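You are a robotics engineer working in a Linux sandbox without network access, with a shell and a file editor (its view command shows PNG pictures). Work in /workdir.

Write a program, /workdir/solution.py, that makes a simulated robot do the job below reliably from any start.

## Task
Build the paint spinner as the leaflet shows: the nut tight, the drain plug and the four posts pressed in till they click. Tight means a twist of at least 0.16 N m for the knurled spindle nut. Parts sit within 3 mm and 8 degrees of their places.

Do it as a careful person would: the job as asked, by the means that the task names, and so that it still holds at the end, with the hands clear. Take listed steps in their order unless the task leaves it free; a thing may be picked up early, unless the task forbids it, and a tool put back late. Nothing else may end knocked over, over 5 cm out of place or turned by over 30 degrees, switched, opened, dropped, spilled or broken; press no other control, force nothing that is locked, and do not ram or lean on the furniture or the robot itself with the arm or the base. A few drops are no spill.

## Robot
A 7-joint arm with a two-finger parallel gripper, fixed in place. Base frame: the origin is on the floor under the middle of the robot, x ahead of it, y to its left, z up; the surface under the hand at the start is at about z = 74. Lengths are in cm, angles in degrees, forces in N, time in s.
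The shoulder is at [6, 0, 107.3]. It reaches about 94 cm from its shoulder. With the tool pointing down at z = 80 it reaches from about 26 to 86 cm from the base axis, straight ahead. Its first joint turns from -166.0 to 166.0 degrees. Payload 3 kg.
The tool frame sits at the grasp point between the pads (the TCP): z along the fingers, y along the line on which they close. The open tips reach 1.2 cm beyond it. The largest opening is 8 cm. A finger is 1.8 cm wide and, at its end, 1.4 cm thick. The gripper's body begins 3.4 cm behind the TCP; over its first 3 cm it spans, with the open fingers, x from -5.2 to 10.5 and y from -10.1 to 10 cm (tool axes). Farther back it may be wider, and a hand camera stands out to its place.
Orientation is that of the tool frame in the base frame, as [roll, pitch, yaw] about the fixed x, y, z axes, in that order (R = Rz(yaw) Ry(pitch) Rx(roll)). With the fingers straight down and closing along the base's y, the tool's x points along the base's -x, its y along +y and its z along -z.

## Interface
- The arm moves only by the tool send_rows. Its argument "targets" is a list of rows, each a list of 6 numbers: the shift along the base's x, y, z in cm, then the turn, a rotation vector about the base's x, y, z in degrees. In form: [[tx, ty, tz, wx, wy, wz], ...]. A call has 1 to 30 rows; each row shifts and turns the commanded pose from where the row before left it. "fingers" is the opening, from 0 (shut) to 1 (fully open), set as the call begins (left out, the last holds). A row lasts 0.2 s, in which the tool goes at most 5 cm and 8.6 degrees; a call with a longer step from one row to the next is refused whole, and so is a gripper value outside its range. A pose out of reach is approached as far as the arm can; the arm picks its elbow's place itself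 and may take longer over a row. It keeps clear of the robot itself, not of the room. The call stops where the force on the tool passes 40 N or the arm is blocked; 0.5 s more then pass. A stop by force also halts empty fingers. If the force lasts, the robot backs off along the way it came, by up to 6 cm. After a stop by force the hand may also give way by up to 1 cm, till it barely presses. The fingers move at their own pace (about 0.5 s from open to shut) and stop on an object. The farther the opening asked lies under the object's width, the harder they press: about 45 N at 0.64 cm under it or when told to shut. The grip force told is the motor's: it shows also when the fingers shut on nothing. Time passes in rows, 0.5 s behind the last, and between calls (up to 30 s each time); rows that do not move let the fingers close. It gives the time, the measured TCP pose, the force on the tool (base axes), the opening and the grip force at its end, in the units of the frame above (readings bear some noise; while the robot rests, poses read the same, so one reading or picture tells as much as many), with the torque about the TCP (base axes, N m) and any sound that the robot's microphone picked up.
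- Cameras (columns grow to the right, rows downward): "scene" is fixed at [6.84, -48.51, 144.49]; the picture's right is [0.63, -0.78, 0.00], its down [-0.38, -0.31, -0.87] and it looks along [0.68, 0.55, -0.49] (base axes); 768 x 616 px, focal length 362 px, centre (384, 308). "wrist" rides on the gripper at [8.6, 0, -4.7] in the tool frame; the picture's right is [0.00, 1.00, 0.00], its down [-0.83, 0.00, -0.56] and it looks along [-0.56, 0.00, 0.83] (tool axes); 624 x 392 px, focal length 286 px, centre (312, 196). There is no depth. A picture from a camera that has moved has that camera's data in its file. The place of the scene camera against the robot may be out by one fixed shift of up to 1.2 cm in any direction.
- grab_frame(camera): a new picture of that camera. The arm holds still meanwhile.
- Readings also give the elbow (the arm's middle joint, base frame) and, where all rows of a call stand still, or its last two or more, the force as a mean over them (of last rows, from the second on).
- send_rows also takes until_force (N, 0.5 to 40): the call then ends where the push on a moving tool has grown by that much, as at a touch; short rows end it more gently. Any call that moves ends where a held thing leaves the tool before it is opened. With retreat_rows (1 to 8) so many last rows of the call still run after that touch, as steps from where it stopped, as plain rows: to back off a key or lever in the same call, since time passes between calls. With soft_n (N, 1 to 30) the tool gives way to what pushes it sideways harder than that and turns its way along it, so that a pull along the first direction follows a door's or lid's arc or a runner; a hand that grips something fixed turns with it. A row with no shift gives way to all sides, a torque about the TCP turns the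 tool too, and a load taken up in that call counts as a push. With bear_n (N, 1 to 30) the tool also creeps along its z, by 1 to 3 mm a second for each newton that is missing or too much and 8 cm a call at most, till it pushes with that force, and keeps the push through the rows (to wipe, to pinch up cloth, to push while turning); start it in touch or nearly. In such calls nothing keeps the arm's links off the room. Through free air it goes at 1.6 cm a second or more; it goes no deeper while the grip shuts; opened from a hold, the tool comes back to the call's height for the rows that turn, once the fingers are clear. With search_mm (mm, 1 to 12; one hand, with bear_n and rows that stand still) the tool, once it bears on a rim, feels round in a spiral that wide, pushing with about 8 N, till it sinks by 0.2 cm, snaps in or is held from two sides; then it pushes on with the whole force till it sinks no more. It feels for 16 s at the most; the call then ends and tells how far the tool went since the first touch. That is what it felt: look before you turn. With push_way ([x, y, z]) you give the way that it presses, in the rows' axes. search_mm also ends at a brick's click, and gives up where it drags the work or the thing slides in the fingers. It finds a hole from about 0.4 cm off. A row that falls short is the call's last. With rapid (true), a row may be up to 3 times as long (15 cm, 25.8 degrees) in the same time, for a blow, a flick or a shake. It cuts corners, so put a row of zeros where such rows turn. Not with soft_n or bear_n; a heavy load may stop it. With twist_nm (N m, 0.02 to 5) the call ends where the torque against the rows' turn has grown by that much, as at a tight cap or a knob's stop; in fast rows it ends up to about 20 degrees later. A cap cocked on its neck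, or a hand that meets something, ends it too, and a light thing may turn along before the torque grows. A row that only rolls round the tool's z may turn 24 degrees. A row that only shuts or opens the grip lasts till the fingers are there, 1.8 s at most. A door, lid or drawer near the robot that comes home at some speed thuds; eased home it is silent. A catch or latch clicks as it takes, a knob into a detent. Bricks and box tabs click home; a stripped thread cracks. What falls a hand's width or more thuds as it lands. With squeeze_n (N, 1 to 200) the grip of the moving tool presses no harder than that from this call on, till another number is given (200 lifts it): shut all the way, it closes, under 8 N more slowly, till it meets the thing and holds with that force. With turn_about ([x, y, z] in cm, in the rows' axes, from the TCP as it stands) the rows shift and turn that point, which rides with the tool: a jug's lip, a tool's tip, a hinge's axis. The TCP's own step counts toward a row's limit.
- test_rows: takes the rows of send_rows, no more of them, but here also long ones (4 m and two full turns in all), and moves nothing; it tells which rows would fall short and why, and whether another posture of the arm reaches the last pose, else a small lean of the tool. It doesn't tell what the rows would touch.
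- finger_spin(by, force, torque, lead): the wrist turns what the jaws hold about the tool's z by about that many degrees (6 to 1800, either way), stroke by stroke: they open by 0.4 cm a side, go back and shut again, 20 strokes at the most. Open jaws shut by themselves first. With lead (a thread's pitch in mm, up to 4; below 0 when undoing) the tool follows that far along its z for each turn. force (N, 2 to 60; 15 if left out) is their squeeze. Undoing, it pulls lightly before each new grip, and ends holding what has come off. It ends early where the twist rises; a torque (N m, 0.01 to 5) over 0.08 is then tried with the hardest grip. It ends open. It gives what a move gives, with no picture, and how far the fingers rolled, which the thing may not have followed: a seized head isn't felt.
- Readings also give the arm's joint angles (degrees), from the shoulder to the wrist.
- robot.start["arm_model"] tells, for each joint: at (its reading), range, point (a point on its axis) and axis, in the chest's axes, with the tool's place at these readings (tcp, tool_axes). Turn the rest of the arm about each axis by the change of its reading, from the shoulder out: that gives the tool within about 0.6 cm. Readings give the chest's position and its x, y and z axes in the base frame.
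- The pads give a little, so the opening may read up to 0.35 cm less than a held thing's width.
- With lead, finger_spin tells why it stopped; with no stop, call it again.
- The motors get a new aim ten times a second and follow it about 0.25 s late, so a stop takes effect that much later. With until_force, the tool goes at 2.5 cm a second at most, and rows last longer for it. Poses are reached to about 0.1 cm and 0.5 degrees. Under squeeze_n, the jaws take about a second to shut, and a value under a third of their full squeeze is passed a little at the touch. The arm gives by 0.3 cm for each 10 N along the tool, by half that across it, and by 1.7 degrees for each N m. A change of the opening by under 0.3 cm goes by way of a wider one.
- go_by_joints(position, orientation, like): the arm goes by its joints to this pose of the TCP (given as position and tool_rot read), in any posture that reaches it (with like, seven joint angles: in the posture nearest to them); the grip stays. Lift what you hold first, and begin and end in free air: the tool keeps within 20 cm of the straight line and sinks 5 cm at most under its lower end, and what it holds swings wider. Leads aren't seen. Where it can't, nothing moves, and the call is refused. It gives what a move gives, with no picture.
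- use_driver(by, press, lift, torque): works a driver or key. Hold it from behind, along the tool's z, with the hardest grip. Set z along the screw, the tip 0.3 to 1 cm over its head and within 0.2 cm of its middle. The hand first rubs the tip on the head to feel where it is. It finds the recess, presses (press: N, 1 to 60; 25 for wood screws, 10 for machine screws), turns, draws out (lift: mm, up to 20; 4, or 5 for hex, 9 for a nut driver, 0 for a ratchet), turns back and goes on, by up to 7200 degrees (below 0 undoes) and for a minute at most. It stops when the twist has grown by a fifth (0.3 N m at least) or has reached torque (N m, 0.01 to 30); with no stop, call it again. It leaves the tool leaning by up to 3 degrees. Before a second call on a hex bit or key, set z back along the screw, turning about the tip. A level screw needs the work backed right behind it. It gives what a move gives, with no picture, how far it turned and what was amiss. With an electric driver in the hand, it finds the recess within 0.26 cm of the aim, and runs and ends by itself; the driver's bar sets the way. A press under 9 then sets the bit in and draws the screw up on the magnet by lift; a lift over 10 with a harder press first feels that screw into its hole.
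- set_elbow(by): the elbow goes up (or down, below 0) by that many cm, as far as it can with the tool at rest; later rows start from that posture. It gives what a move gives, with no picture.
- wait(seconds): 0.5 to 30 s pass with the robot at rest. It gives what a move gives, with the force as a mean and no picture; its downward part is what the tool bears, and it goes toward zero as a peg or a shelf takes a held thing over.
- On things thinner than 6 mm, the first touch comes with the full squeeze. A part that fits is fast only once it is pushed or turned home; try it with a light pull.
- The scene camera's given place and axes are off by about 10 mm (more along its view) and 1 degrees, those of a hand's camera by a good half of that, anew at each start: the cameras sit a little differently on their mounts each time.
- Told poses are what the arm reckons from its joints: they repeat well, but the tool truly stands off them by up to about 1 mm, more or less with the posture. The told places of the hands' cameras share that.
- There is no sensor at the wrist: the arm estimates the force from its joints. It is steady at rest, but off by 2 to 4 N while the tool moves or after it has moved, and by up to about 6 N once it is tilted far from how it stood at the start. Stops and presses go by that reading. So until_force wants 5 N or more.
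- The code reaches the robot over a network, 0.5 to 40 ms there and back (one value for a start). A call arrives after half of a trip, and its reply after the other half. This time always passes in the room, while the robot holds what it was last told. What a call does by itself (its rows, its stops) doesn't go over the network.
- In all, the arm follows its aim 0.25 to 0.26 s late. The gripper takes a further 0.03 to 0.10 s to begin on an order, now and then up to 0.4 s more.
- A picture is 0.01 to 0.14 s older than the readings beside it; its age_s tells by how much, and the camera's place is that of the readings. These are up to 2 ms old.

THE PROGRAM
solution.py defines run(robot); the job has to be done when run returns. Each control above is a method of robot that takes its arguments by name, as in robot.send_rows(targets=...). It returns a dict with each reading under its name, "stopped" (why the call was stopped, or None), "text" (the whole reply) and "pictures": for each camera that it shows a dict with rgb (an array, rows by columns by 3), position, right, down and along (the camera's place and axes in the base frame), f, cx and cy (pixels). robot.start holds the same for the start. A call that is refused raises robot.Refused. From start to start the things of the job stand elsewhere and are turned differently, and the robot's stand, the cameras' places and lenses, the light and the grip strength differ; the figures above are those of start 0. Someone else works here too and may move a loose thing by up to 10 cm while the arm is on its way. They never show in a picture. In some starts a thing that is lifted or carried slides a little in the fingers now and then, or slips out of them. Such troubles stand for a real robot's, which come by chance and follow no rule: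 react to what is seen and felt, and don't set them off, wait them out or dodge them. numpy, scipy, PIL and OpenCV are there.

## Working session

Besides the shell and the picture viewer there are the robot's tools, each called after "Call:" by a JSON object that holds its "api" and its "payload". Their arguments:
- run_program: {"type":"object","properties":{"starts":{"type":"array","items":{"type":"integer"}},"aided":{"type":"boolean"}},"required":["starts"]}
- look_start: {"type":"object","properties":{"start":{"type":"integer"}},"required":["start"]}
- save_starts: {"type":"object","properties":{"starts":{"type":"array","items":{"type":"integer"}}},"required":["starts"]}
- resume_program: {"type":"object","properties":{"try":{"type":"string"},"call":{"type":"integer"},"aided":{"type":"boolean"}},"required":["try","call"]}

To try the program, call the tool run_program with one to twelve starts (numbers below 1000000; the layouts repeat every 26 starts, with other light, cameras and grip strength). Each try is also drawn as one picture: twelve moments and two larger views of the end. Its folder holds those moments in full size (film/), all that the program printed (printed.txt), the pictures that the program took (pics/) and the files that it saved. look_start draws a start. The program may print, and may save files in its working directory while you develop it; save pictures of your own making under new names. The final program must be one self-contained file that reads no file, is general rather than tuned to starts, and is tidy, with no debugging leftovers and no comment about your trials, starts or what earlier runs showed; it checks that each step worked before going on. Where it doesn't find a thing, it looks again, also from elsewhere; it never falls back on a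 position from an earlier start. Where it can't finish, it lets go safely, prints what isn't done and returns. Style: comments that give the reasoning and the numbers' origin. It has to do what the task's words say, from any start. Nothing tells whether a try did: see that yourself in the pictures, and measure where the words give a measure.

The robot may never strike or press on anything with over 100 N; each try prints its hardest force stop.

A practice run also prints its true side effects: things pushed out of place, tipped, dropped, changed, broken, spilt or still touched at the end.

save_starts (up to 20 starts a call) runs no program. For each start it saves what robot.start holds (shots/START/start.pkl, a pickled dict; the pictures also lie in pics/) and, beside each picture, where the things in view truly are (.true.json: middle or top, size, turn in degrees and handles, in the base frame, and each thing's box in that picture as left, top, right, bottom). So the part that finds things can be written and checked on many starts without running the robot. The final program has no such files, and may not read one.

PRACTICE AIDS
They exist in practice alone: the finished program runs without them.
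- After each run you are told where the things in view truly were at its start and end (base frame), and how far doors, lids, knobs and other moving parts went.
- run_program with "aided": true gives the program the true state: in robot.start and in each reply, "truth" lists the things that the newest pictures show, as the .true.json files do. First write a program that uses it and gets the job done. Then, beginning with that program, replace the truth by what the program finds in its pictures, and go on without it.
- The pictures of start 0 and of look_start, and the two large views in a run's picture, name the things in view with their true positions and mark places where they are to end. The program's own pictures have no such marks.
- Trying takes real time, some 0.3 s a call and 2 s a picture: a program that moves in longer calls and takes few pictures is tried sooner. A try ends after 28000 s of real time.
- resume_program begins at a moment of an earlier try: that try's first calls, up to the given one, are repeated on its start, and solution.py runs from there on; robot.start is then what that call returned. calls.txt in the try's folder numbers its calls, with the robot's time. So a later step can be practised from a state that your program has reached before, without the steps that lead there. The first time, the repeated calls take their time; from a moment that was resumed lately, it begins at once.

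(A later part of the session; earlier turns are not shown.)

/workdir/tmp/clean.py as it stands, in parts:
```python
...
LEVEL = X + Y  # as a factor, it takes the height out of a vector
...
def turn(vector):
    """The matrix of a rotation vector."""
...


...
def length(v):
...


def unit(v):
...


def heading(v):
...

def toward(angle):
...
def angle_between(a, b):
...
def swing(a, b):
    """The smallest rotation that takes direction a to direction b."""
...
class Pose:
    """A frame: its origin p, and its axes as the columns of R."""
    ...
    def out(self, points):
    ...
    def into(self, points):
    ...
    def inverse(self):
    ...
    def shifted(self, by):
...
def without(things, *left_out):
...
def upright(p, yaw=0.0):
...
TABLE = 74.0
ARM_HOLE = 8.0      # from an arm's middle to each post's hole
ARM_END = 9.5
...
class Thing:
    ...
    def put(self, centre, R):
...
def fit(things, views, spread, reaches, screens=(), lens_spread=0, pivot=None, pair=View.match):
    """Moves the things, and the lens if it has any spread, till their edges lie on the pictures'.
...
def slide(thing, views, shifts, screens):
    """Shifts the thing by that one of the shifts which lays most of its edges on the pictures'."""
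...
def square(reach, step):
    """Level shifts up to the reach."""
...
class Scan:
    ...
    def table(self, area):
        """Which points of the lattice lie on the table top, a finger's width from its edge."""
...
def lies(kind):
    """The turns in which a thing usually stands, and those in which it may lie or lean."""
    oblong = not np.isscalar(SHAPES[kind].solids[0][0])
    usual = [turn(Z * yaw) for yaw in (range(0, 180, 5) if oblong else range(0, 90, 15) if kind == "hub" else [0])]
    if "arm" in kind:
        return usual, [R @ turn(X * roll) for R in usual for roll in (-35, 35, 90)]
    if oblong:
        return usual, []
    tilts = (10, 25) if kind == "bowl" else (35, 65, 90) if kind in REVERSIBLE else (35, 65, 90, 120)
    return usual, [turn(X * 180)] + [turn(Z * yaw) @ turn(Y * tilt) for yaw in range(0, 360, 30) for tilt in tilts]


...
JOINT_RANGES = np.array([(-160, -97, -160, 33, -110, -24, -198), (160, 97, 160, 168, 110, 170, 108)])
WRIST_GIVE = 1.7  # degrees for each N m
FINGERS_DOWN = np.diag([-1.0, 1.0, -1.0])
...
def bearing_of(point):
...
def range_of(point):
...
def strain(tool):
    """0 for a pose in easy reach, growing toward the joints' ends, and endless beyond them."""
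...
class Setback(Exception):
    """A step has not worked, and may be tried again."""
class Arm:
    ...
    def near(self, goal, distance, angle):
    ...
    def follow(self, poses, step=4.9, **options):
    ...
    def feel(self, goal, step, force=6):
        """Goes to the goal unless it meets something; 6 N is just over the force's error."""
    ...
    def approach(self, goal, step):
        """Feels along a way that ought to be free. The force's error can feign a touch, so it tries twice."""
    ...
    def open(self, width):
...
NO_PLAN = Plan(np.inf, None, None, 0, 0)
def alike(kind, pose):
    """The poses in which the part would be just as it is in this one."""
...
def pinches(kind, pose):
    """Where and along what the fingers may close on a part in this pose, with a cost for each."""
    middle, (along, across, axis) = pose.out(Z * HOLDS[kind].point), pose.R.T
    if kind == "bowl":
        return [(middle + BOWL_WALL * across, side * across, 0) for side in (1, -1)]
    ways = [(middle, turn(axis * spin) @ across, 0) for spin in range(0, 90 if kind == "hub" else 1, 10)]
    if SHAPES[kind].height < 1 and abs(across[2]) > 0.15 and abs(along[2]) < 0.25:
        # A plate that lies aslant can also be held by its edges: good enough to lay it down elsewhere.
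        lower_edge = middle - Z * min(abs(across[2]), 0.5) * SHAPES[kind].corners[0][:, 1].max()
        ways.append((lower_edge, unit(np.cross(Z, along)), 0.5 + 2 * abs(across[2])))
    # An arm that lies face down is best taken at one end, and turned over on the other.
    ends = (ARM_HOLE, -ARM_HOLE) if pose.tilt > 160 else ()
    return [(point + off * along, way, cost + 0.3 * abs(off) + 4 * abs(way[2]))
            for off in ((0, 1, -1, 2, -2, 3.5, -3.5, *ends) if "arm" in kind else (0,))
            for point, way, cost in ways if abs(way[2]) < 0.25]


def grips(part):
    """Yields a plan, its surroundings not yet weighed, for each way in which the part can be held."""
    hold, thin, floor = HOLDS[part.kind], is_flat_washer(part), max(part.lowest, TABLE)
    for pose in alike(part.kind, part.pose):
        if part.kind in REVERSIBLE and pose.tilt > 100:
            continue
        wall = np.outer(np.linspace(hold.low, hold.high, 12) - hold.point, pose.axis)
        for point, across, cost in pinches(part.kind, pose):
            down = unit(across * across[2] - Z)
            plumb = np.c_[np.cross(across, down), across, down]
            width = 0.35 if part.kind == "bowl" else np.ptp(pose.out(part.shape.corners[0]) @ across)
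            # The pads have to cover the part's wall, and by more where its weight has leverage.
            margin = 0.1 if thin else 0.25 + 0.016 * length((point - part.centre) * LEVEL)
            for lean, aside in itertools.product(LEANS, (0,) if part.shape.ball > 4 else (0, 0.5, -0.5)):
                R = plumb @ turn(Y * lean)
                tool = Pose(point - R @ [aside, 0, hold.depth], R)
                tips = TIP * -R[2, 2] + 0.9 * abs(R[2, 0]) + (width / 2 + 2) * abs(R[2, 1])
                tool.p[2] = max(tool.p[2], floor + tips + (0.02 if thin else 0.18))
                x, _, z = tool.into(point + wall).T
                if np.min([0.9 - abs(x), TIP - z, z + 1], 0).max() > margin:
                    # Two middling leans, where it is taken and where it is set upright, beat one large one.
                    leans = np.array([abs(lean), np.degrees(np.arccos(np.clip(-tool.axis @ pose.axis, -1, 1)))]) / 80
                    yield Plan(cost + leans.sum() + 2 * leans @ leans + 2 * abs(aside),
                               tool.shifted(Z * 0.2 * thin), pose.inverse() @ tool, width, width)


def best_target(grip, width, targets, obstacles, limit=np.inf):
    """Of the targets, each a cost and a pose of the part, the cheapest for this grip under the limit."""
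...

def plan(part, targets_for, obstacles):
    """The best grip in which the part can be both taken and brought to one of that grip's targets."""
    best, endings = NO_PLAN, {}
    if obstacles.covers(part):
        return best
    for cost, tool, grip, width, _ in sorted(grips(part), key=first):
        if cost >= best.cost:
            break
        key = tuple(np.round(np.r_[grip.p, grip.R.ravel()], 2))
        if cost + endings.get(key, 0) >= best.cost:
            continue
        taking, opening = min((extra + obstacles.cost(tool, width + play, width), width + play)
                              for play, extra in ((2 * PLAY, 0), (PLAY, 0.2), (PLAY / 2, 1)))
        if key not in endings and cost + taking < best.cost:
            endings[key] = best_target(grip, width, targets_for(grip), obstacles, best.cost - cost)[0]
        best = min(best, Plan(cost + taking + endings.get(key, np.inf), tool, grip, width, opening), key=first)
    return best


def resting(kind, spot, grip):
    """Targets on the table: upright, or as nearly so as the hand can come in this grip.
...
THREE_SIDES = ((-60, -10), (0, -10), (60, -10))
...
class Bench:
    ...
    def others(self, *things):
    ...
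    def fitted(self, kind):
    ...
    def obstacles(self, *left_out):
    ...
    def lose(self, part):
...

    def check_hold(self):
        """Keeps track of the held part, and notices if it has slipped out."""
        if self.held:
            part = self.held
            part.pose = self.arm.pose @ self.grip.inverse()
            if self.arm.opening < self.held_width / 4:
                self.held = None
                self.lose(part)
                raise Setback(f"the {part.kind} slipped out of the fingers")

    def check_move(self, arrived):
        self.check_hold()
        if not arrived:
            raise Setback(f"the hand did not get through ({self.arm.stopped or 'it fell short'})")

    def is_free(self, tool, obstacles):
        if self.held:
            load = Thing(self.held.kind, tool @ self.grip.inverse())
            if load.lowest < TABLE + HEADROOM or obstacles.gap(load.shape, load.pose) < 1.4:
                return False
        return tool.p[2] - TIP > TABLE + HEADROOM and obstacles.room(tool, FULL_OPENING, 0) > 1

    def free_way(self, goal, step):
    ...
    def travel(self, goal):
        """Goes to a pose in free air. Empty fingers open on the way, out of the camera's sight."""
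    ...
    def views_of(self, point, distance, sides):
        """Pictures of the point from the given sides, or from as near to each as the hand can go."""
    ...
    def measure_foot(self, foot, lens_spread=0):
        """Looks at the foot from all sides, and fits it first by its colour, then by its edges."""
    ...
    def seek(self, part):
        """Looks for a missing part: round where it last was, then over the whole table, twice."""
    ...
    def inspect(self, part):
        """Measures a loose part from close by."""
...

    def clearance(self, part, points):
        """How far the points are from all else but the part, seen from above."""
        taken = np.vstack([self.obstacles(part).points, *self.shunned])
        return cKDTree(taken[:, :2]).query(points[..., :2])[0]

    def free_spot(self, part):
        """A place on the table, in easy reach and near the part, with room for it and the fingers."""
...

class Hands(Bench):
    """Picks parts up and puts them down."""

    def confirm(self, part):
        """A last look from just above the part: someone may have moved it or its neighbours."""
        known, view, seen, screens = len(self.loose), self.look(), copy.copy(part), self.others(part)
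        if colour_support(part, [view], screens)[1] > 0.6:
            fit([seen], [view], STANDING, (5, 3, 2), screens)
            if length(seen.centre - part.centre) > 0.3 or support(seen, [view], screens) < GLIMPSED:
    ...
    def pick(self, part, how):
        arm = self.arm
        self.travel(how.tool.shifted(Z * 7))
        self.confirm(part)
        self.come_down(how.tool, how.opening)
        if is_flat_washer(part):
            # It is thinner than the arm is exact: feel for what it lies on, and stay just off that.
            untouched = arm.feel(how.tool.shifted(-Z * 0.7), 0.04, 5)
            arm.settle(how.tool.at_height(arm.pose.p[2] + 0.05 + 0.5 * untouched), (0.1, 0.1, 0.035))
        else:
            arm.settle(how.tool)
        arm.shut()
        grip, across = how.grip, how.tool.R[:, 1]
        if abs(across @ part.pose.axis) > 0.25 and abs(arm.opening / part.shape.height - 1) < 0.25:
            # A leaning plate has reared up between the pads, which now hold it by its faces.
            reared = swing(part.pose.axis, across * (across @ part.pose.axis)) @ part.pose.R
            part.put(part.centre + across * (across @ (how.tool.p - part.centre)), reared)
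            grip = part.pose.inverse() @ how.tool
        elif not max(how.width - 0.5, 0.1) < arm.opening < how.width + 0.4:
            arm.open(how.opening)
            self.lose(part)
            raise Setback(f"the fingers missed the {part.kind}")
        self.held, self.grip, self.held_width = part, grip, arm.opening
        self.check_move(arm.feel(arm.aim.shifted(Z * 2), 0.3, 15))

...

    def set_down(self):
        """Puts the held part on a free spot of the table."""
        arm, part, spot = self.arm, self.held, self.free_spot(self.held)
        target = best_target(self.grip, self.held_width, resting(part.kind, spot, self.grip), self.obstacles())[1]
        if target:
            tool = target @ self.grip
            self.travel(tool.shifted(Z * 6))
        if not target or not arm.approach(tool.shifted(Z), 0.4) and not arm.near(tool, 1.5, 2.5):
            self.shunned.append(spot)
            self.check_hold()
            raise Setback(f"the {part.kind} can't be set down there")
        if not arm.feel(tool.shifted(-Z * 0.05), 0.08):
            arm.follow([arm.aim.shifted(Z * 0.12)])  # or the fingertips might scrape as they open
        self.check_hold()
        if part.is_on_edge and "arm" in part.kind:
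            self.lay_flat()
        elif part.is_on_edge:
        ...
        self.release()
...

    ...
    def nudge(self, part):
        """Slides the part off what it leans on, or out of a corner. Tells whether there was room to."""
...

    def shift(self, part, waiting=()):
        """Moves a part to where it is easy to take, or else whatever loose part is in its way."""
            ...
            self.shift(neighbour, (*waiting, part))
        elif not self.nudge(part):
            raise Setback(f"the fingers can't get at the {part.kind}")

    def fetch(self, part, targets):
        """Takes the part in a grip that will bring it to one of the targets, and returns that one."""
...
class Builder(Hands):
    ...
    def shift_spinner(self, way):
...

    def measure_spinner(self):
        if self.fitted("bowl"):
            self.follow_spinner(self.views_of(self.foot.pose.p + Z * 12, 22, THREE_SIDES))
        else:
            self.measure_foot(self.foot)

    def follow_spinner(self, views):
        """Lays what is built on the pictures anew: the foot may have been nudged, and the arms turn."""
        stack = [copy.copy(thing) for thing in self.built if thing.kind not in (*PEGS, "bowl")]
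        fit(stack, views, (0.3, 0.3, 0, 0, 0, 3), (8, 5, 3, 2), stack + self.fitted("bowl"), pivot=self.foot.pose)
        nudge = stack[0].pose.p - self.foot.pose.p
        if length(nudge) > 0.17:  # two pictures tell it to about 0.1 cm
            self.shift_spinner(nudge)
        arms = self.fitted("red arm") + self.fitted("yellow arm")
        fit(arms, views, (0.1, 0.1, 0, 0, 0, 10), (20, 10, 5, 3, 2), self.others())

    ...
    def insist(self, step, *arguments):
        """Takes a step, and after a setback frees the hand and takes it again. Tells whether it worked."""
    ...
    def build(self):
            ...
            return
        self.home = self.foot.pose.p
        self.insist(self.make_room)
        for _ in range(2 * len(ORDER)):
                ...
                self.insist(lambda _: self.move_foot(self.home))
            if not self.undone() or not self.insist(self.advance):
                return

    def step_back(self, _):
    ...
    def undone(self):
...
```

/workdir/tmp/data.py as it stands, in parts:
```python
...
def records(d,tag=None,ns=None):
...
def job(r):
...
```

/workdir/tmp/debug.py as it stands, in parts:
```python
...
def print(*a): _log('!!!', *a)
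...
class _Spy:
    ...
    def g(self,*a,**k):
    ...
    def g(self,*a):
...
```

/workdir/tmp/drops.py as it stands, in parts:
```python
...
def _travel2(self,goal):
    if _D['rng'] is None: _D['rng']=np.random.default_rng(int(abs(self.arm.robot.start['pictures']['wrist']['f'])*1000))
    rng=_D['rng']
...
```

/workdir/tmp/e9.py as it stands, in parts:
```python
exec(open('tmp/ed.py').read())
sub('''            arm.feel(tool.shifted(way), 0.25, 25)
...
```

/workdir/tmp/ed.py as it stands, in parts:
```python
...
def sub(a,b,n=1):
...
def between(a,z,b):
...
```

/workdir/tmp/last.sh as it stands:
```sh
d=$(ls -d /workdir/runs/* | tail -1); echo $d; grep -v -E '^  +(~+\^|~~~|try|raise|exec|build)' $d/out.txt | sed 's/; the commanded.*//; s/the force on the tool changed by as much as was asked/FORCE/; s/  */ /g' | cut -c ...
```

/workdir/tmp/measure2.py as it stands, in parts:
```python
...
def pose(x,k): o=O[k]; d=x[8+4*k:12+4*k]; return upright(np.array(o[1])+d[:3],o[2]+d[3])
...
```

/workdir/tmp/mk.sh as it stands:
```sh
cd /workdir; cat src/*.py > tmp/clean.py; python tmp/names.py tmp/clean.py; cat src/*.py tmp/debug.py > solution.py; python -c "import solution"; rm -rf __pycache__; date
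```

```bash
cd /workdir && cat tmp/ed.py && python - <<'E'
exec(open('tmp/ed.py').read())
between('    def check_hold(self):','    def check_move(self','''    def check_hold(self):
        """Keeps track of the held part, and notices if it has slipped out or swung round."""
        arm, part = self.arm, self.held
        if not part:
            return
        part.pose = arm.pose @ self.grip.inverse()
        if arm.opening < min(self.held_width, part.shape.height) / 4:
            self.held = None
            self.lose(part)
            raise Setback(f"the {part.kind} slipped out of the fingers")
        if arm.opening < self.held_width - 0.6:
            self.hold_by_faces(part)
            raise Setback(f"the {part.kind} has swung round in the fingers")

    def hold_by_faces(self, part):
        """Notes that a part has reared up between the pads, which were to hold it by its sides."""
        tool, axis = self.arm.pose, part.pose.axis
        across = tool.R[:, 1] * np.copysign(1, tool.R[:, 1] @ axis)
        part.put(part.centre + across * (across @ (tool.p - part.centre)), swing(axis, across) @ part.pose.R)
        self.held, self.grip, self.held_width = part, part.pose.inverse() @ tool, self.arm.opening

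''')
between('        grip, across = how.grip, how.tool.R[:, 1]','        self.check_move(arm.feel(arm.aim.shifted(Z * 2), 0.3, 15))','''        if abs(how.grip.R[2, 1]) > 0.25 and abs(arm.opening / part.shape.height - 1) < 0.25:
            self.hold_by_faces(part)
        elif max(how.width - 0.5, 0.1) < arm.opening < how.width + 0.4:
            self.held, self.grip, self.held_width = part, how.grip, arm.opening
        else:
            arm.open(how.opening)
            self.lose(part)
            raise Setback(f"the fingers missed the {part.kind}")
''')
between('    def set_down(self):','        self.check_hold()\n        if part.is_on_edge and','''    def descend(self):
        """Brings the held part to just over a free spot. Returns the tool's pose that would set it down."""
        arm, part = self.arm, self.held
        for again in range(4):
            spot = self.free_spot(part)
            target = best_target(self.grip, self.held_width, resting(part.kind, spot, self.grip), self.obstacles())[1]
            if target:
                tool = target @ self.grip
                self.travel(tool.shifted(Z * 6))
                if arm.approach(tool.shifted(Z), 0.4) or arm.near(tool, 1.5, 2.5):
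                    return tool
                if again:
                    # Touching early here too, the part must hang lower than it did. A loose grip lets it yield.
                    arm.follow([arm.aim, tool], 0.15, fingers=0.0, squeeze_n=5, until_force=12)
                    return arm.aim
            self.shunned.append(spot)
        raise Setback(f"there is no place to set the {part.kind} down")

    def set_down(self):
        """Puts the held part on the table."""
        arm, part, tool = self.arm, self.held, self.descend()
        if not arm.feel(tool.shifted(-Z * 0.05), 0.08):
            arm.follow([arm.aim.shifted(Z * 0.12)])  # or the fingertips might scrape as they open
''')
between('    def measure_spinner(self):','    def follow_spinner(self','''    def measure_spinner(self):
        """Finds the spinner anew after a drag or a setback, which may have shifted it and turned the hub."""
        if not self.fitted("bowl"):
            self.measure_foot(self.foot)
            return
        views, bowl = self.views_of(self.foot.pose.p + Z * 12, 22, THREE_SIDES), self.fitted("bowl")[0]
        seen = copy.copy(bowl)
        slide(seen, views, square(3, 0.13), self.others(bowl))
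        if length(seen.centre - bowl.centre) > 0.5:  # more than the play on its collar and the rim's width
            self.shift_spinner(seen.centre - bowl.centre)
        self.follow_spinner(views)
        if self.built[-1].kind == "hub":
            fit(self.built[-1:], views, (0, 0, 0, 0, 0, 20), (5, 4, 3, 2), self.others())

''')
sub('''[R @ turn(X * roll) for R in usual for roll in (-35, 35, 90)]''','''[R @ turn(lean) for R in usual for lean in (X * -35, X * 35, X * 90, Y * -20, Y * 20)]''')
between('    # An arm that lies face down is best taken','def grips(part)','''    # An arm that lies face down is best taken at one end, and turned over on the other.
    # Otherwise a hold far from the middle is a last resort, as the arm may droop in it.
    offs = {0: 0, 1: 0.3, 2: 0.6, 3.5: 1.05, 5.5: 5, 7: 6} if "arm" in kind else {0: 0}
    if "arm" in kind and pose.tilt > 160:
        offs[ARM_HOLE] = 2.4
    return [(point + off * along, way, cost + offs[abs(off)] + 4 * abs(way[2]))
            for off in sorted({side * off for off in offs for side in (1, -1)})
            for point, way, cost in ways if abs(way[2]) < 0.25]


''')
sub('''            if not self.undone() or not self.insist(self.advance):
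                return
''','''            if stuck or not self.undone():
                return
            stuck = not self.insist(self.advance)
''')
sub('''        self.home = self.foot.pose.p
        self.insist(self.make_room)''','''        self.home, stuck = self.foot.pose.p, False
        self.insist(self.make_room)''')
E
sh tmp/mk.sh; cat tmp/debug.py | head -80; cat tmp/res.py
```

```text
import glob
def sub(a,b,n=1):
    fs=[f for f in sorted(glob.glob('/workdir/src/*.py'))+['/workdir/tmp/debug.py'] if a in open(f).read()]
    assert len(fs)==1,(fs,a)
    s=open(fs[0]).read(); assert n==0 or s.count(a)==n,(s.count(a),a); open(fs[0],'w').write(s.replace(a,b))
def between(a,z,b):
    fs=[f for f in sorted(glob.glob('/workdir/src/*.py')) if a in open(f).read()]
    assert len(fs)==1,(fs,a)
    s=open(fs[0]).read(); i=s.index(a); j=s.index(z,i+1) if z else len(s); open(fs[0],'w').write(s[:i]+b+s[j:])
undefined: [] unused: []
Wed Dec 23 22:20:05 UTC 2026


# ======== development layer: logs only
import sys, pickle, time, traceback, builtins
np.set_printoptions(precision=2, suppress=True, linewidth=220)
_out = open('out.txt', 'w'); _calls = open('io.txt', 'w'); _rec = []; _S = dict(n=0, depth=0, truth={}, job=None, t0=time.process_time(), clock=0)
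_KIND={'splash bowl':'bowl','spacer sleeve':'sleeve','ball bearing':'bearing','paint shield':'shield','spinner hub':'hub','wide washer':'washer','red spinner arm':'red arm','yellow spinner arm':'yellow arm','drain plug':'plug','red canvas post':'red post','yellow canvas post':'yellow post','knurled spindle nut':'nut','cast spinner foot':'foot','leaflet':'leaflet'}
def _log(*a): builtins.print('%4d'%_S['n']+'  '*_S['depth'], *a, file=_out, flush=True)
def print(*a): _log('!!!', *a)
def _vs(t):
    c=[q for q in _S['truth'].get(t.kind,[])]
    if not c: return f'{t.kind} {t.centre} tilt {t.pose.tilt:.0f}'
    q=min(c,key=lambda q:length(t.centre-q['centre']))
    y=f" yaw {wrap(t.pose.yaw-q['yaw'],90):.0f}" if 'arm' in t.kind or t.kind=='hub' else ''
    return f"{t.kind} true {q['centre']} err {t.centre-q['centre']} tilt {t.pose.tilt:.0f}/{q['tilt']}{y}"
class _Spy:
    def __init__(s, r): s.r=r; s.start=r.start; s.Refused=r.Refused
    def __getattr__(s, name):
        def call(**k):
            try: o=getattr(s.r,name)(**k)
            except s.Refused as e:
                _log('REFUSED',name,str(e)[:150]); raise
            _S['n']+=1; _S['clock']=o.get('clock',_S['clock'])
            if name=='grab_frame':
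                T={}
                for t in o.get('truth',[]): T.setdefault(_KIND.get(t['name']),[]).append(t)
                _S['truth'].update(T); _S['last']=T
                return o
            a={x:(np.round(np.sum(v,0),2).tolist(),len(v)) if x=='targets' else v for x,v in k.items() if x not in('like','position','orientation')}
            builtins.print(_S['n'],name[:6],a,'->',o['clock'],o['position'],o['tool_rot'],'F',o['force'],'T',o['torque'],'w',o['grip_width'],o['finger_force'],'j',np.round(o['joint angles']).astype(int).tolist(),o['stopped'] or '',o.get('heard',''),file=_calls,flush=True)
            if o['stopped'] or o.get('heard') or name=='finger_spin': _log('~',name,o['position'],'F',o['force'],'w',o['grip_width'],o.get('heard',''),o.get('fingers rolled',''),(o['stopped'] or '')[:150])
            return o
        return call
def _wrap(cls,name,after=None):
    f=getattr(cls,name)
    def g(self,*a,**k):
        _log(name,*[x.kind if isinstance(x,Thing) else f'cost {x.cost:.1f} lean {angle_between(x.tool.axis,-Z):.0f}/{angle_between(x.grip.axis,-Z):.0f} play {x.opening-x.width:.1f} at {x.tool.p}' if isinstance(x,Plan) else x for x in a if isinstance(x,(Thing,Plan,str,int))]) if not after or name in('survey',) else 0
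        _S['depth']+=1
        try: r=f(self,*a,**k)
        finally: _S['depth']-=1
        if after: after(self,r,*a)
        return r
    setattr(cls,name,g)
_look=Arm.look
def _look2(self):
    v=_look(self); j=_S['job']; f=sys._getframe(); tags=[]
    while f:
        if f.f_code.co_name not in('g','_look2','look','insist','build','run'): tags.append(f.f_code.co_name)
        f=f.f_back
    P=lambda p:None if p is None else (p.p,p.R)
    L=lambda ts:[(t.kind,*P(t.pose)) for t in ts]
    _rec.append(dict(n=_S['n'],tags=tags[:5],lens=self.lens.values,tint=self.lens.table_tint,opening=self.opening,tool=P(self.pose),truth=_S.get('last'),
        fixtures=L(j.fixtures),built=L(j.built),loose=L(without(j.loose,j.held)),missing=L(j.missing),held=j.held and j.held.kind,grip=P(j.grip),back=j.back))
    return v
Arm.look=_look2
_support=support
def support(thing,views,screens):
    s=_support(thing,views,screens); name=sys._getframe(1).f_code.co_name
    if name not in('judge','<lambda>','<genexpr>','<listcomp>'): _log(name,'support %.2f'%s,_vs(thing))
    return s
for _n in ('pick','set_down','shift','nudge','lay_flat'): _wrap(Hands,_n)
for _n in ('mount','turn_bowl','tighten','make_room','fish_out','bring_out'): _wrap(Builder,_n)
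_wrap(Bench,'seek'); _wrap(Builder,'twist',lambda s,r:_log('twist %.2f'%r))
_wrap(Bench,'inspect',lambda s,r,p:_log('inspected',_vs(p)))
_wrap(Bench,'lose',lambda s,r,p:sys._getframe(2).f_code.co_name in('sits','inspect') or _log('LOSE',sys._getframe(2).f_code.co_name,_vs(p)))
def _peek(cls,name):
    f=getattr(cls,name)
    def g(self,*a):
        if _S['truth']:
            self.arm.look()
            if self.held.kind in _S['last']: _log('grip: held',_vs(self.held))
        return f(self,*a)
    setattr(cls,name,g)
_peek(Builder,'lower'); _peek(Builder,'click_in'); _wrap(Builder,'move_foot',lambda s,r,p:_log('foot now',_vs(s.foot)))
def _sat(s,r,p): _log('sits' if r else '!!! SITS NOT',_vs(p),'| foot',s.foot.pose.p[:2],*[_vs(t).split('err')[-1] for t in s.built if 'arm' in t.kind and 'post' in p.kind])
_wrap(Builder,'sits',_sat)
def _surveyed(s,r,a):
    _log('lens',s.arm.lens.values,'missing',[t.kind for t in s.missing],'cpu %.0f'%(time.process_time()-_S['t0']))
    for t in s.built+s.loose:
        c=_S['truth'].get(t.kind)
# python tmp/res.py <run> <n> '<code using self>' : solution.py that restores the state of picture n, then runs the code
import sys,pickle,base64,zlib,os,numpy as np
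d='/workdir/runs/'+sys.argv[1]; r=[r for r in pickle.load(open(d+'/rec.pkl','rb')) if r['n']<=int(sys.argv[2])][-1]
r['table']=pickle.load(open(d+'/table.pkl','rb')); r.pop('truth')
os.system('sh /workdir/tmp/mk.sh')
open('/workdir/solution.py','a').write('''
import base64,zlib
def _build(self):
    r=pickle.loads(zlib.decompress(base64.b64decode(%r)))
    self.arm.lens.set(r['lens']); self.arm.lens.table_tint=r['tint']; self.table=r['table']; self.back=r['back']
    for k in ('fixtures','built','loose','missing'): setattr(self,k,[Thing(a,Pose(p,R)) for a,p,R in r[k]])
    self.foot=self.built[0]
    def P(kind): return next(p for p in self.missing+self.loose if p.kind==kind)
    self.home=self.foot.pose.p; self.bowl_is_turned=len(self.built)>2; self.nut_is_tight=len(self.built)>10
    def go(n,again=1):
        for k in range(n):
            if length(self.foot.pose.p - self.home) > 1: self.insist(lambda _: self.move_foot(self.home))
            if not self.undone() or not self.insist(lambda a: self.advance(a+(again and not k))): return
    def drop(kind,r,az,h=17,lean=0):
        part=P(kind); self.pick(part,plan(part,self.put_aside(part),self.obstacles(part)))
        p=self.home+toward(self.back+az)*r+Z*h
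        self.travel(Pose(p,turn(Y*lean)@self.arm.aim.R)); self.arm.open(8); self.held=None; self.lose(part); _log('!!! DROPPED',kind,p)
    exec(%r,dict(globals(),self=self,P=P,go=go,drop=drop))
Builder.build=_build
'''%(base64.b64encode(zlib.compress(pickle.dumps(r))),sys.argv[3]))
```

```bash
cd /workdir && python tmp/res.py 040_start109 401 'p=P("yellow arm"); how=plan(p,self.put_aside(p),self.obstacles(p)); self.confirm=lambda p:0; t=self.travel; self.travel=lambda g:0
try: self.pick(p,how)
except Setback as e: print(e)
del self.travel, self.confirm
go(2)'
```

```text
undefined: [] unused: []
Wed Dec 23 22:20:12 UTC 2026
```

Call:
{"api": "resume_program", "payload": {"try": "040_start109", "call": 401, "aided": true}}

```text
start 109: the program ran to its end; ended at 892 s after 146 calls; force stops 0; side effects: none; picture: runs/041_start109/film.png
truly, at the start (base frame, cm): splash bowl middle [73.8, -0.6, 76.5], turned 130.0 degrees; spacer sleeve middle [31.3, -60.0, 74.7], turned 42.0 degrees; ball bearing middle [33.6, -47.5, 74.5], turned -47.0 degrees; paint shield middle [32.8, -78.1, 74.6], turned 26.0 degrees; spinner hub middle [53.2, -19.4, 75.6], turned 105.0 degrees; wide washer middle [28.6, -64.0, 74.7], turned -128.0 degrees; red spinner arm middle [45.5, -51.0, 75.8], turned -46.0 degrees; yellow spinner arm middle [39.8, -59.4, 75.1], turned -45.0 degrees; drain plug middle [69.3, -48.4, 75.3], turned -123.0 degrees; red canvas post middle [41.7, -28.6, 76.0], turned 107.0 degrees; red canvas post middle [76.4, -38.0, 76.0], turned -69.0 degrees; yellow canvas post middle [51.9, -63.3, 75.6], turned 79.0 degrees; yellow canvas post middle [47.7, -72.0, 75.6], turned -4.0 degrees; knurled spindle nut middle [64.4, -51.6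, 74.7], turned 6.0 degrees
truly, at the end (base frame, cm): splash bowl middle [61.5, -36.0, 78.5], turned -133.0 degrees; spacer sleeve middle [61.5, -36.0, 80.9], turned 1.0 degrees; paint shield middle [61.6, -36.1, 83.3], turned -105.0 degrees; spinner hub middle [61.5, -36.1, 85.6], turned 136.0 degrees; wide washer middle [61.5, -36.1, 87.3], turned -101.0 degrees; red spinner arm middle [61.5, -36.1, 86.0], turned 46.0 degrees; yellow spinner arm middle [61.5, -36.0, 86.8], turned 136.0 degrees; drain plug middle [54.7, -29.6, 77.3], turned -113.0 degrees; red canvas post middle [41.7, -28.6, 76.0], turned 107.0 degrees; yellow canvas post middle [51.9, -63.3, 75.6], turned 79.0 degrees; yellow canvas post middle [47.7, -72.0, 75.6], turned -4.0 degrees; knurled spindle nut middle [64.4, -51.6, 74.7], turned 6.0 degrees; cast spinner foot middle [61.5, -36.1, 81.4], turned -135.0 degrees
```

```bash
cd /workdir && sh tmp/last.sh | cut -c1-150 | head -60
```

```text
/workdir/runs/041_start109
 0 pick yellow arm cost 4.8 lean 0/35 play 1.8 at [ 39.76 -59.39 75.35]
 8 ~ send_rows [39.77, -59.41, 75.32] F [1.4, 2.7, 1.7] w 0.8 stopped in row 3: the held thing left the tool
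 9 set_down
 26 inspected yellow arm true [21.7, -48.6, 74.4] err [-0.05 0.04 0.01] tilt 1/0 yaw 0
 36 mount yellow arm 1
 45 inspected yellow arm true [21.7, -48.6, 74.4] err [-0.08 0.05 -0.02] tilt 1/0 yaw 0
 45 pick yellow arm cost 0.2 lean 1/0 play 1.8 at [ 21.61 -48.55 75.4 ]
 49 confirm support 0.87 yellow arm true [21.7, -48.6, 74.4] err [-0.12 0.05 -0.02] tilt 1/0 yaw 0
 58 ~ send_rows [35.71, -47.95, 81.59] F [0.7, 0.1, -0.2] w 0.0 stopped in row 10: the held thing left the tool
 58 LOSE check_hold yellow arm true [21.7, -48.6, 74.4] err [14.02 0.65 6.17] tilt 1/0 yaw 39
 58 !!! Setback: the yellow arm slipped out of the fingers.
 65 mount yellow arm 2
 65 seek yellow arm
 80 inspected yellow arm true [33.6, -48.7, 74.4] err [-0.05 0.01 0.04] tilt 3/0 yaw 0
 80 pick yellow arm cost 0.3 lean 3/0 play 1.8 at [ 33.51 -48.67 75.53]
 86 confirm support 0.90 yellow arm true [33.6, -48.7, 74.4] err [-0.08 0.02 0.04] tilt 3/0 yaw 0
 100 grip: held yellow arm true [61.5, -36.0, 89.9] err [-0.03 -0.06 -0. ] tilt 0/3 yaw 0
 108 sits support 0.81 yellow arm true [61.5, -36.0, 86.8] err [-0.03 -0.09 0.09] tilt 0/0 yaw -0
 108 sits yellow arm true [61.5, -36.0, 86.8] err [-0.03 -0.09 0. ] tilt 0/0 yaw -0 | foot [ 61.46 -36.06]
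 108 mount washer 0
 117 inspected washer true [28.6, -64.0, 74.7] err [-0.05 0.05 0.02] tilt 29/28
 117 pick washer cost 1.3 lean 25/4 play 1.8 at [ 28.33 -63.72 75.62]
 122 confirm support 0.96 washer true [28.6, -64.0, 74.7] err [-0.07 0.14 0.02] tilt 29/28
 136 grip: held washer true [61.4, -36.0, 89.6] err [ 0.06 -0.06 -0.04] tilt 0/1
 144 sits support 0.81 washer true [61.5, -36.1, 87.3] err [-0.03 0.01 -0.07] tilt 0/0
 144 sits washer true [61.5, -36.1, 87.3] err [-0.04 0.04 0. ] tilt 0/0 | foot [ 61.46 -36.06]
 146 !!! Not done: nut not in place, red post not in place, red post not in place, yellow post not in place, yellow post not in place, nut not tight.
 146 END clock 891.7 cpu 15 pictures 30
```

```bash
cd /workdir && python - <<'E'
exec(open('tmp/ed.py').read())
sub('''    def shift(self, part, waiting=()):''','''    def rake(self, part):
        """Draws a part from beyond reach with the end of a loose arm. Tells whether that was called for."""
        bars, excess = [bar for bar in without(self.loose, part) if "arm" in bar.kind], range_of(part.centre) - EASY_RANGE
        if not bars or "arm" in part.kind or excess < 5:
            return False
        ways = [-excess * toward(bearing_of(part.centre) + aside) for aside in (0, 15, -15, 30, -30)]
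        way = max(ways, key=lambda way: self.clearance(part, part.centre + np.linspace(way / 3, way, 8)).min(initial=5))
        frame = upright(np.where(Z > 0, TABLE, part.centre), heading(-way))
        x, _, z = frame.into(part.pose.out(part.shape.skin)).T
        # The arm slants down over the part, and its end scrapes along the table behind it.
        ends = [Pose(X * (max(x + z / np.tan(np.radians(slant))) + 0.5), turn(Y * slant)) for slant in (45, 35)]
        bar = min(bars, key=lambda bar: bar.pose.tilt)
        target = self.fetch(bar, [pose for end in ends for pose in alike(bar.kind, frame @ end @ Pose(-X * ARM_END))])
        tool = target @ self.grip
        self.travel(tool.shifted(Z * 6))
        self.check_move(self.arm.approach(tool, 0.3))
        self.lose(part)
        self.arm.feel(tool.shifted(way), 0.3, 12)
        self.shunned.append(part.centre + way)
        self.set_down()
        self.seek(part)
        self.inspect(part)
        return True

    def shift(self, part, waiting=()):''')
sub('''        elif not self.nudge(part):
''','''        elif not (self.rake(part) or self.nudge(part)):
''')
sub('''WRIST_GIVE = 1.7''','''EASY_RANGE = 80  # how far from the shoulder the fingers still come straight down on the table
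WRIST_GIVE = 1.7''')
sub("'nudge','lay_flat'","'nudge','rake','lay_flat'")
E
python tmp/res.py 040_start98 290 'go(1,0)'
```

```text
undefined: [] unused: []
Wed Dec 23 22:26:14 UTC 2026
```

Call:
{"api": "resume_program", "payload": {"try": "040_start98", "call": 290, "aided": true}}

```text
start 98: the program ran to its end; ended at 2107 s after 1024 calls; force stops 0; side effects: none; picture: runs/042_start98/film.png
truly, at the start (base frame, cm): splash bowl middle [62.1, 50.7, 76.5], turned 62.0 degrees; spacer sleeve middle [91.6, -3.1, 74.7], turned -143.0 degrees; ball bearing middle [49.3, 7.3, 74.5], turned 124.0 degrees; paint shield middle [84.6, -15.0, 74.6], turned 29.0 degrees; spinner hub middle [70.7, -11.9, 75.6], turned -134.0 degrees; wide washer middle [77.2, -15.0, 74.1], turned -95.0 degrees; red spinner arm middle [76.0, 1.0, 75.8], turned -4.0 degrees; yellow spinner arm middle [76.7, -4.8, 75.8], turned 5.0 degrees; drain plug middle [83.5, -27.6, 75.3], turned -141.0 degrees; red canvas post middle [55.1, 2.4, 76.0], turned 168.0 degrees; red canvas post middle [94.5, 1.8, 76.0], turned 98.0 degrees; yellow canvas post middle [54.5, -12.7, 75.6], turned 138.0 degrees; yellow canvas post middle [55.7, -23.5, 75.6], turned 90.0 degrees; knurled spindle nut middle [69.8, -27.1, 74.7], turned 134.0 degrees
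truly, at the end (base frame, cm): splash bowl middle [74.0, 22.9, 78.5], turned -88.0 degrees; spacer sleeve middle [100.0, -1.9, 74.7], turned -160.0 degrees; ball bearing middle [49.3, 7.3, 74.5], turned 124.0 degrees; paint shield middle [84.6, -15.0, 74.6], turned 29.0 degrees; spinner hub middle [70.8, -11.8, 75.6], turned -134.0 degrees; wide washer middle [77.2, -15.0, 74.1], turned -95.0 degrees; red spinner arm middle [46.2, -14.9, 74.4], turned -20.0 degrees; yellow spinner arm middle [53.4, -4.2, 74.4], turned 20.0 degrees; drain plug middle [64.6, 22.6, 77.3], turned 104.0 degrees; red canvas post middle [55.1, 2.4, 76.0], turned 168.0 degrees; red canvas post middle [63.0, -18.5, 76.0], turned -152.0 degrees; yellow canvas post middle [54.5, -12.7, 75.6], turned 138.0 degrees; yellow canvas post middle [55.7, -23.4, 75.6], turned 90.0 degrees; knurled spindle nut middle [69.8, -27.1, 74.7], turned 134.0 degrees; cast spinner foot middle [74.0, 23.0, 81.4], turned -90.0 degrees
```

```bash
cd /workdir && sh tmp/last.sh | cut -c1-150 | head -60
```

```text
/workdir/runs/042_start98
 0 mount sleeve 0
 0 shift sleeve
 0 rake sleeve
 0 shift yellow arm
 0 pick yellow arm cost 0.2 lean 0/0 play 0.9 at [76.69 -4.83 76.75]
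 3 confirm support 0.88 yellow arm true [76.7, -4.8, 75.8] err [-0.04 -0.02 0.01] tilt 0/0 yaw -0
 9 set_down
 28 inspected yellow arm true [53.4, 49.8, 74.4] err [ 0.02 -0.01 -0.02] tilt 0/0 yaw -0
 28 shift yellow arm
 28 pick yellow arm cost 0.4 lean 10/10 play 1.8 at [53.31 49.69 75.51]
 32 confirm support 0.90 yellow arm true [53.4, 49.8, 74.4] err [ 0.02 -0.01 -0.02] tilt 0/0 yaw -0
 38 set_down
 52 inspected yellow arm true [54.6, 65.4, 74.4] err [ 0.01 -0.06 -0.01] tilt 0/0 yaw -0
 52 shift yellow arm
 52 pick yellow arm cost 1.1 lean 20/20 play 1.8 at [53.96 64.23 75.59]
 56 confirm support 0.92 yellow arm true [54.6, 65.4, 74.4] err [-0.03 -0.08 -0.01] tilt 0/0 yaw -0
 63 set_down
 81 inspected yellow arm true [67.9, 58.3, 74.4] err [ 0. -0.08 -0.01] tilt 0/0 yaw -0
 81 shift yellow arm
 81 pick yellow arm cost 1.0 lean 25/25 play 1.8 at [67.63 57.99 75.62]
 86 confirm support 0.92 yellow arm true [67.9, 58.3, 74.4] err [-0.03 -0.07 -0.01] tilt 0/0 yaw -0
 92 set_down
 112 inspected yellow arm true [48.6, 39.0, 74.4] err [-0. -0.09 -0. ] tilt 0/0 yaw 0
 112 !!! Setback: no grip brings the yellow arm to its place.
 120 mount sleeve 1
 129 inspected sleeve true [100.0, -1.9, 74.7] err [ 0.03 -0.02 0.05] tilt 0/0
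 129 shift sleeve
 129 rake sleeve
 129 shift yellow arm
 129 pick yellow arm cost 0.0 lean 0/0 play 1.8 at [48.6 38.91 75.35]
 135 confirm support 0.89 yellow arm true [48.6, 39.0, 74.4] err [-0.03 -0.11 -0. ] tilt 0/0 yaw 0
 141 set_down
 156 inspected yellow arm true [47.4, 29.4, 74.4] err [ 0.03 -0.11 0.01] tilt 1/0 yaw 0
 156 shift yellow arm
 156 pick yellow arm cost 0.1 lean 1/0 play 1.8 at [47.42 29.3 75.39]
 161 confirm support 0.89 yellow arm true [47.4, 29.4, 74.4] err [ 0.02 -0.11 0.01] tilt 1/0 yaw 0
 167 set_down
 183 inspected yellow arm true [47.3, 57.1, 74.4] err [ 0.06 -0.11 0.01] tilt 1/0 yaw 0
 183 shift yellow arm
 183 pick yellow arm cost 0.0 lean 1/0 play 1.8 at [47.36 57. 75.39]
 187 confirm support 0.88 yellow arm true [47.3, 57.1, 74.4] err [ 0.05 -0.08 0.01] tilt 1/0 yaw 0
 194 set_down
 211 inspected yellow arm true [63.0, 48.6, 74.4] err [ 0.05 -0.09 -0.01] tilt 0/0 yaw -0
 211 shift yellow arm
 211 pick yellow arm cost 0.0 lean 0/0 play 1.8 at [63.05 48.51 75.37]
 214 confirm support 0.85 yellow arm true [63.0, 48.6, 74.4] err [ 0.04 -0.07 -0.01] tilt 0/0 yaw -0
 220 set_down
 234 inspected yellow arm true [57.0, 42.7, 74.4] err [-0.01 -0.05 0. ] tilt 0/0 yaw -0
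 234 !!! Setback: no grip brings the yellow arm to its place.
 243 mount sleeve 2
 254 inspected sleeve true [100.0, -1.9, 74.7] err [ 0.01 -0. 0.05] tilt 0/0
 254 shift sleeve
 254 rake sleeve
 254 shift yellow arm
 254 pick yellow arm cost 0.0 lean 0/0 play 1.8 at [56.99 42.65 75.36]
 259 confirm support 0.87 yellow arm true [57.0, 42.7, 74.4] err [-0.01 -0.03 0. ] tilt 0/0 yaw -0
 265 set_down
 280 inspected yellow arm true [46.3, 46.2, 74.4] err [-0. -0.06 -0.03] tilt 0/0 yaw 0
 280 shift yellow arm
```

```bash
cd /workdir && cat > tmp/q.py <<'E'
exec(open('tmp/data.py').read())
r=[r for r in records('040_start98',ns=range(285,291))][-1]; j=job(r)
part=[p for p in j.loose if p.kind=='sleeve'][0]; bar=[p for p in j.loose if p.kind=='yellow arm'][0]
print(j.fixtures[0].pose.p, j.fixtures[0].pose.out(np.vstack(j.fixtures[0].shape.corners))[:4])
ob=j.obstacles(bar)
G=[g for g in grips(bar)]
print(sorted({(round(float(g.grip.p[0])),round(np.degrees(np.arctan2(g.grip.axis[0],-g.grip.axis[2])))) for g in G if g.grip.p[0]<-3 and g.grip.axis[0]>0.5}))
for aside in (0,15,-15,30,-30):
  frame = upright(np.where(Z > 0, TABLE, part.centre), bearing_of(part.centre)+aside)
  x, _, z = frame.into(part.pose.out(part.shape.skin)).T
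  way=-14*frame.R[:,0]
  for slant in (45,35,25):
    t=frame@Pose(X * (max(x + z / np.tan(np.radians(slant))) + 0.5), turn(Y * slant))@Pose(-X*ARM_END)
    c=[(strain(t@g.grip),ob.cost(t@g.grip,3.7,2.8),round(g.grip.p[0],1),round(angle_between(g.grip.axis,-Z))) for g in G]
    print(aside,slant,min(c),round(j.clearance(part, part.centre + np.linspace(way / 3, way, 8)).min(),1))
E
OMP_NUM_THREADS=1 python tmp/q.py | cut -c1-400
```

```text
[94.78 30.78 86.96] [[ 87.     9.71  74.43]
 [ 87.29  51.71  74.01]
 [102.27   9.86  99.91]
 [102.55  51.86  99.49]]
[]
0 45 (inf, inf, np.float64(-7.2), 15) 0.8
0 35 (inf, inf, np.float64(-7.2), 15) 0.8
0 25 (inf, inf, np.float64(-7.2), 15) 0.8
15 45 (inf, inf, np.float64(-7.2), 15) 0.2
15 35 (inf, inf, np.float64(-7.2), 15) 0.2
15 25 (inf, inf, np.float64(-7.2), 15) 0.2
-15 45 (inf, inf, np.float64(-7.2), 15) 1.0
-15 35 (inf, inf, np.float64(-7.2), 15) 1.0
-15 25 (inf, inf, np.float64(-7.2), 15) 1.0
30 45 (inf, inf, np.float64(-7.2), 15) 3.5
30 35 (inf, inf, np.float64(-7.2), 15) 3.5
30 25 (inf, inf, np.float64(-7.2), 15) 3.5
-30 45 (inf, inf, np.float64(-7.2), 15) 0.7
-30 35 (inf, inf, np.float64(-7.2), 15) 0.7
-30 25 (inf, inf, np.float64(-7.2), 15) 0.7
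```

```bash
cd /workdir && python - <<'E'
exec(open('tmp/ed.py').read())
between('    def rake(self, part):','    def shift(self, part, waiting=()):','''    def rake_strokes(self, part):
        """Yields a cost and a pose for each way in which an arm can slant down to the table behind the part."""
        for aside, slant in itertools.product((0, 15, -15, 30, -30), (35, 25, 18)):
            frame = upright(np.where(Z > 0, TABLE, part.centre), bearing_of(part.centre) + aside)
            room = self.clearance(part, frame.out(-np.outer(range(3, RAKE_STROKE), X))).min(initial=4)
            x, _, z = frame.into(part.pose.out(part.shape.skin)).T
            end = Pose(X * (max(x + z / np.tan(np.radians(slant))) + 0.7), turn(Y * slant))
            for pose in alike("red arm", frame @ end @ Pose(-X * ARM_END)):
                yield 8 - room - slant / 10 + abs(aside) / 20, pose

    def rake(self, part):
        """Draws a part from beyond reach with the end of a loose arm. Tells whether there was a way to."""
        strokes = list(self.rake_strokes(part))
        # The hand has to lean so far that the pads cover only a third as much of the arm as usual.
        plans = [(plan(bar, lambda _: strokes, self.obstacles(bar), cover=1 / 3), bar)
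                 for bar in without(self.loose, part) if "arm" in bar.kind]
        how, bar = min(plans, key=lambda option: option[0].cost, default=(NO_PLAN, None))
        if how.tool:
            target = best_target(how.grip, how.width, strokes, self.obstacles(bar))[1]
            tool, way = target @ how.grip, RAKE_STROKE * unit((target.p - part.centre) * LEVEL)
            self.pick(bar, how)
            self.travel(tool.shifted(Z * 6))
            self.check_move(self.arm.approach(tool, 0.3))
            self.arm.feel(tool.shifted(way), 0.3, 12)
            part.pose = part.pose.shifted(way)
            self.set_down()
            self.find_again(part)
        return bool(how.tool)

''')
sub('''        elif not (self.rake(part) or self.nudge(part)):
''','''        elif not (self.nudge(part) or range_of(part.centre) > EASY_RANGE and self.rake(part)):
''')
sub('''            self.lose(part)
            self.seek(part)
            self.inspect(part)
        return bool(tool)''','''            self.find_again(part)
        return bool(tool)''')
sub('''    def clearance(self, part, points):''','''    def find_again(self, part):
        self.lose(part)
        self.seek(part)
        self.inspect(part)

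    def clearance(self, part, points):''')
sub('''class Hands(Bench):''','''RAKE_STROKE = 14  # more than the 10 cm by which someone may have moved a part


class Hands(Bench):''')
sub('def grips(part):','def grips(part, cover):')
sub('margin = 0.1 if thin else 0.25 + 0.016 * length((point - part.centre) * LEVEL)','margin = cover * (0.1 if thin else 0.25 + 0.016 * length((point - part.centre) * LEVEL))')
sub('def plan(part, targets_for, obstacles):','def plan(part, targets_for, obstacles, cover=1):')
sub('sorted(grips(part), key=first)','sorted(grips(part, cover), key=first)')
E
python tmp/res.py 040_start98 290 'self.advance(0)'
```

```text
undefined: [] unused: []
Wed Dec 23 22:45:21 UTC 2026
```

Call:
{"api": "resume_program", "payload": {"try": "040_start98", "call": 290, "aided": true}}

```text
start 98: the program ran to its end; ended at 643 s after 89 calls; force stops 0; side effects: none; picture: runs/043_start98/film.png
truly, at the start (base frame, cm): splash bowl middle [62.1, 50.7, 76.5], turned 62.0 degrees; spacer sleeve middle [91.6, -3.1, 74.7], turned -143.0 degrees; ball bearing middle [49.3, 7.3, 74.5], turned 124.0 degrees; paint shield middle [84.6, -15.0, 74.6], turned 29.0 degrees; spinner hub middle [70.7, -11.9, 75.6], turned -134.0 degrees; wide washer middle [77.2, -15.0, 74.1], turned -95.0 degrees; red spinner arm middle [76.0, 1.0, 75.8], turned -4.0 degrees; yellow spinner arm middle [76.7, -4.8, 75.8], turned 5.0 degrees; drain plug middle [83.5, -27.6, 75.3], turned -141.0 degrees; red canvas post middle [55.1, 2.4, 76.0], turned 168.0 degrees; red canvas post middle [94.5, 1.8, 76.0], turned 98.0 degrees; yellow canvas post middle [54.5, -12.7, 75.6], turned 138.0 degrees; yellow canvas post middle [55.7, -23.5, 75.6], turned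 90.0 degrees; knurled spindle nut middle [69.8, -27.1, 74.7], turned 134.0 degrees
truly, at the end (base frame, cm): splash bowl middle [74.0, 22.9, 78.5], turned -88.0 degrees; spacer sleeve middle [74.0, 23.0, 80.9], turned -8.0 degrees; ball bearing middle [49.3, 7.3, 74.5], turned 124.0 degrees; paint shield middle [84.6, -15.0, 74.6], turned 29.0 degrees; spinner hub middle [70.7, -11.9, 75.6], turned -134.0 degrees; wide washer middle [77.2, -15.0, 74.1], turned -95.0 degrees; red spinner arm middle [76.0, 1.0, 75.8], turned -4.0 degrees; yellow spinner arm middle [53.3, 49.9, 74.4], turned 40.0 degrees; drain plug middle [64.6, 22.6, 77.3], turned 104.0 degrees; red canvas post middle [55.1, 2.4, 76.0], turned 168.0 degrees; red canvas post middle [63.0, -18.5, 76.0], turned -152.0 degrees; yellow canvas post middle [54.5, -12.7, 75.6], turned 138.0 degrees; knurled spindle nut middle [69.8, -27.1, 74.7], turned 134.0 degrees; cast spinner foot middle [74.0, 23.0, 81.4], turned -90.0 degrees
```

```bash
cd /workdir && sh tmp/last.sh | cut -c1-150 | head -40
```

```text
/workdir/runs/043_start98
 0 mount sleeve 0
 0 shift sleeve
 0 nudge sleeve
 0 rake sleeve
 0 pick yellow arm cost 15.0 lean 35/35 play 1.8 at [69.23 -5.45 77.06]
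 5 confirm support 0.94 yellow arm true [76.7, -4.8, 75.8] err [-0.03 -0.01 0.01] tilt 0/0 yaw -0
 19 set_down
 39 inspected yellow arm true [53.3, 49.9, 74.4] err [-0.03 -0.09 -0.01] tilt 2/0 yaw 0
 39 LOSE find_again sleeve true [90.9, -1.6, 74.7] err [-4.89 -0.03 0.05] tilt 0/0
 39 seek sleeve
 59 inspected sleeve true [90.9, -1.6, 74.7] err [ 0.01 -0.06 0.05] tilt 0/0
 59 pick sleeve cost 1.3 lean 25/25 play 1.8 at [90.72 -1.66 75.62]
 63 confirm support 0.91 sleeve true [90.9, -1.6, 74.7] err [-0.01 -0.06 0.05] tilt 0/0
 77 grip: held sleeve true [74.0, 23.0, 90.3] err [-0.03 -0.05 -0.01] tilt 0/0
 87 sits support 0.83 sleeve true [74.0, 23.0, 80.9] err [ 0.03 -0.12 -0. ] tilt 0/0
 87 sits sleeve true [74.0, 23.0, 80.9] err [ 0.03 -0.1 0.05] tilt 0/0 | foot [74.03 22.9 ]
 89 !!! Not done: bearing not in place, shield not in place, hub not in place, red arm not in place, yellow arm not in place, washer not in place, nut
 89 END clock 643.1 cpu 18 pictures 14
```

```bash
cd /workdir; sed -i "s/int(abs(self.arm.robot.start\['pictures'\]\['wrist'\]\['f'\])\*1000)/int(self.arm.robot.start['pictures']['wrist']['rgb'].sum())/" tmp/drops.py; sh tmp/mk.sh
```

```text
undefined: [] unused: []
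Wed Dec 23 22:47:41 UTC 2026
```

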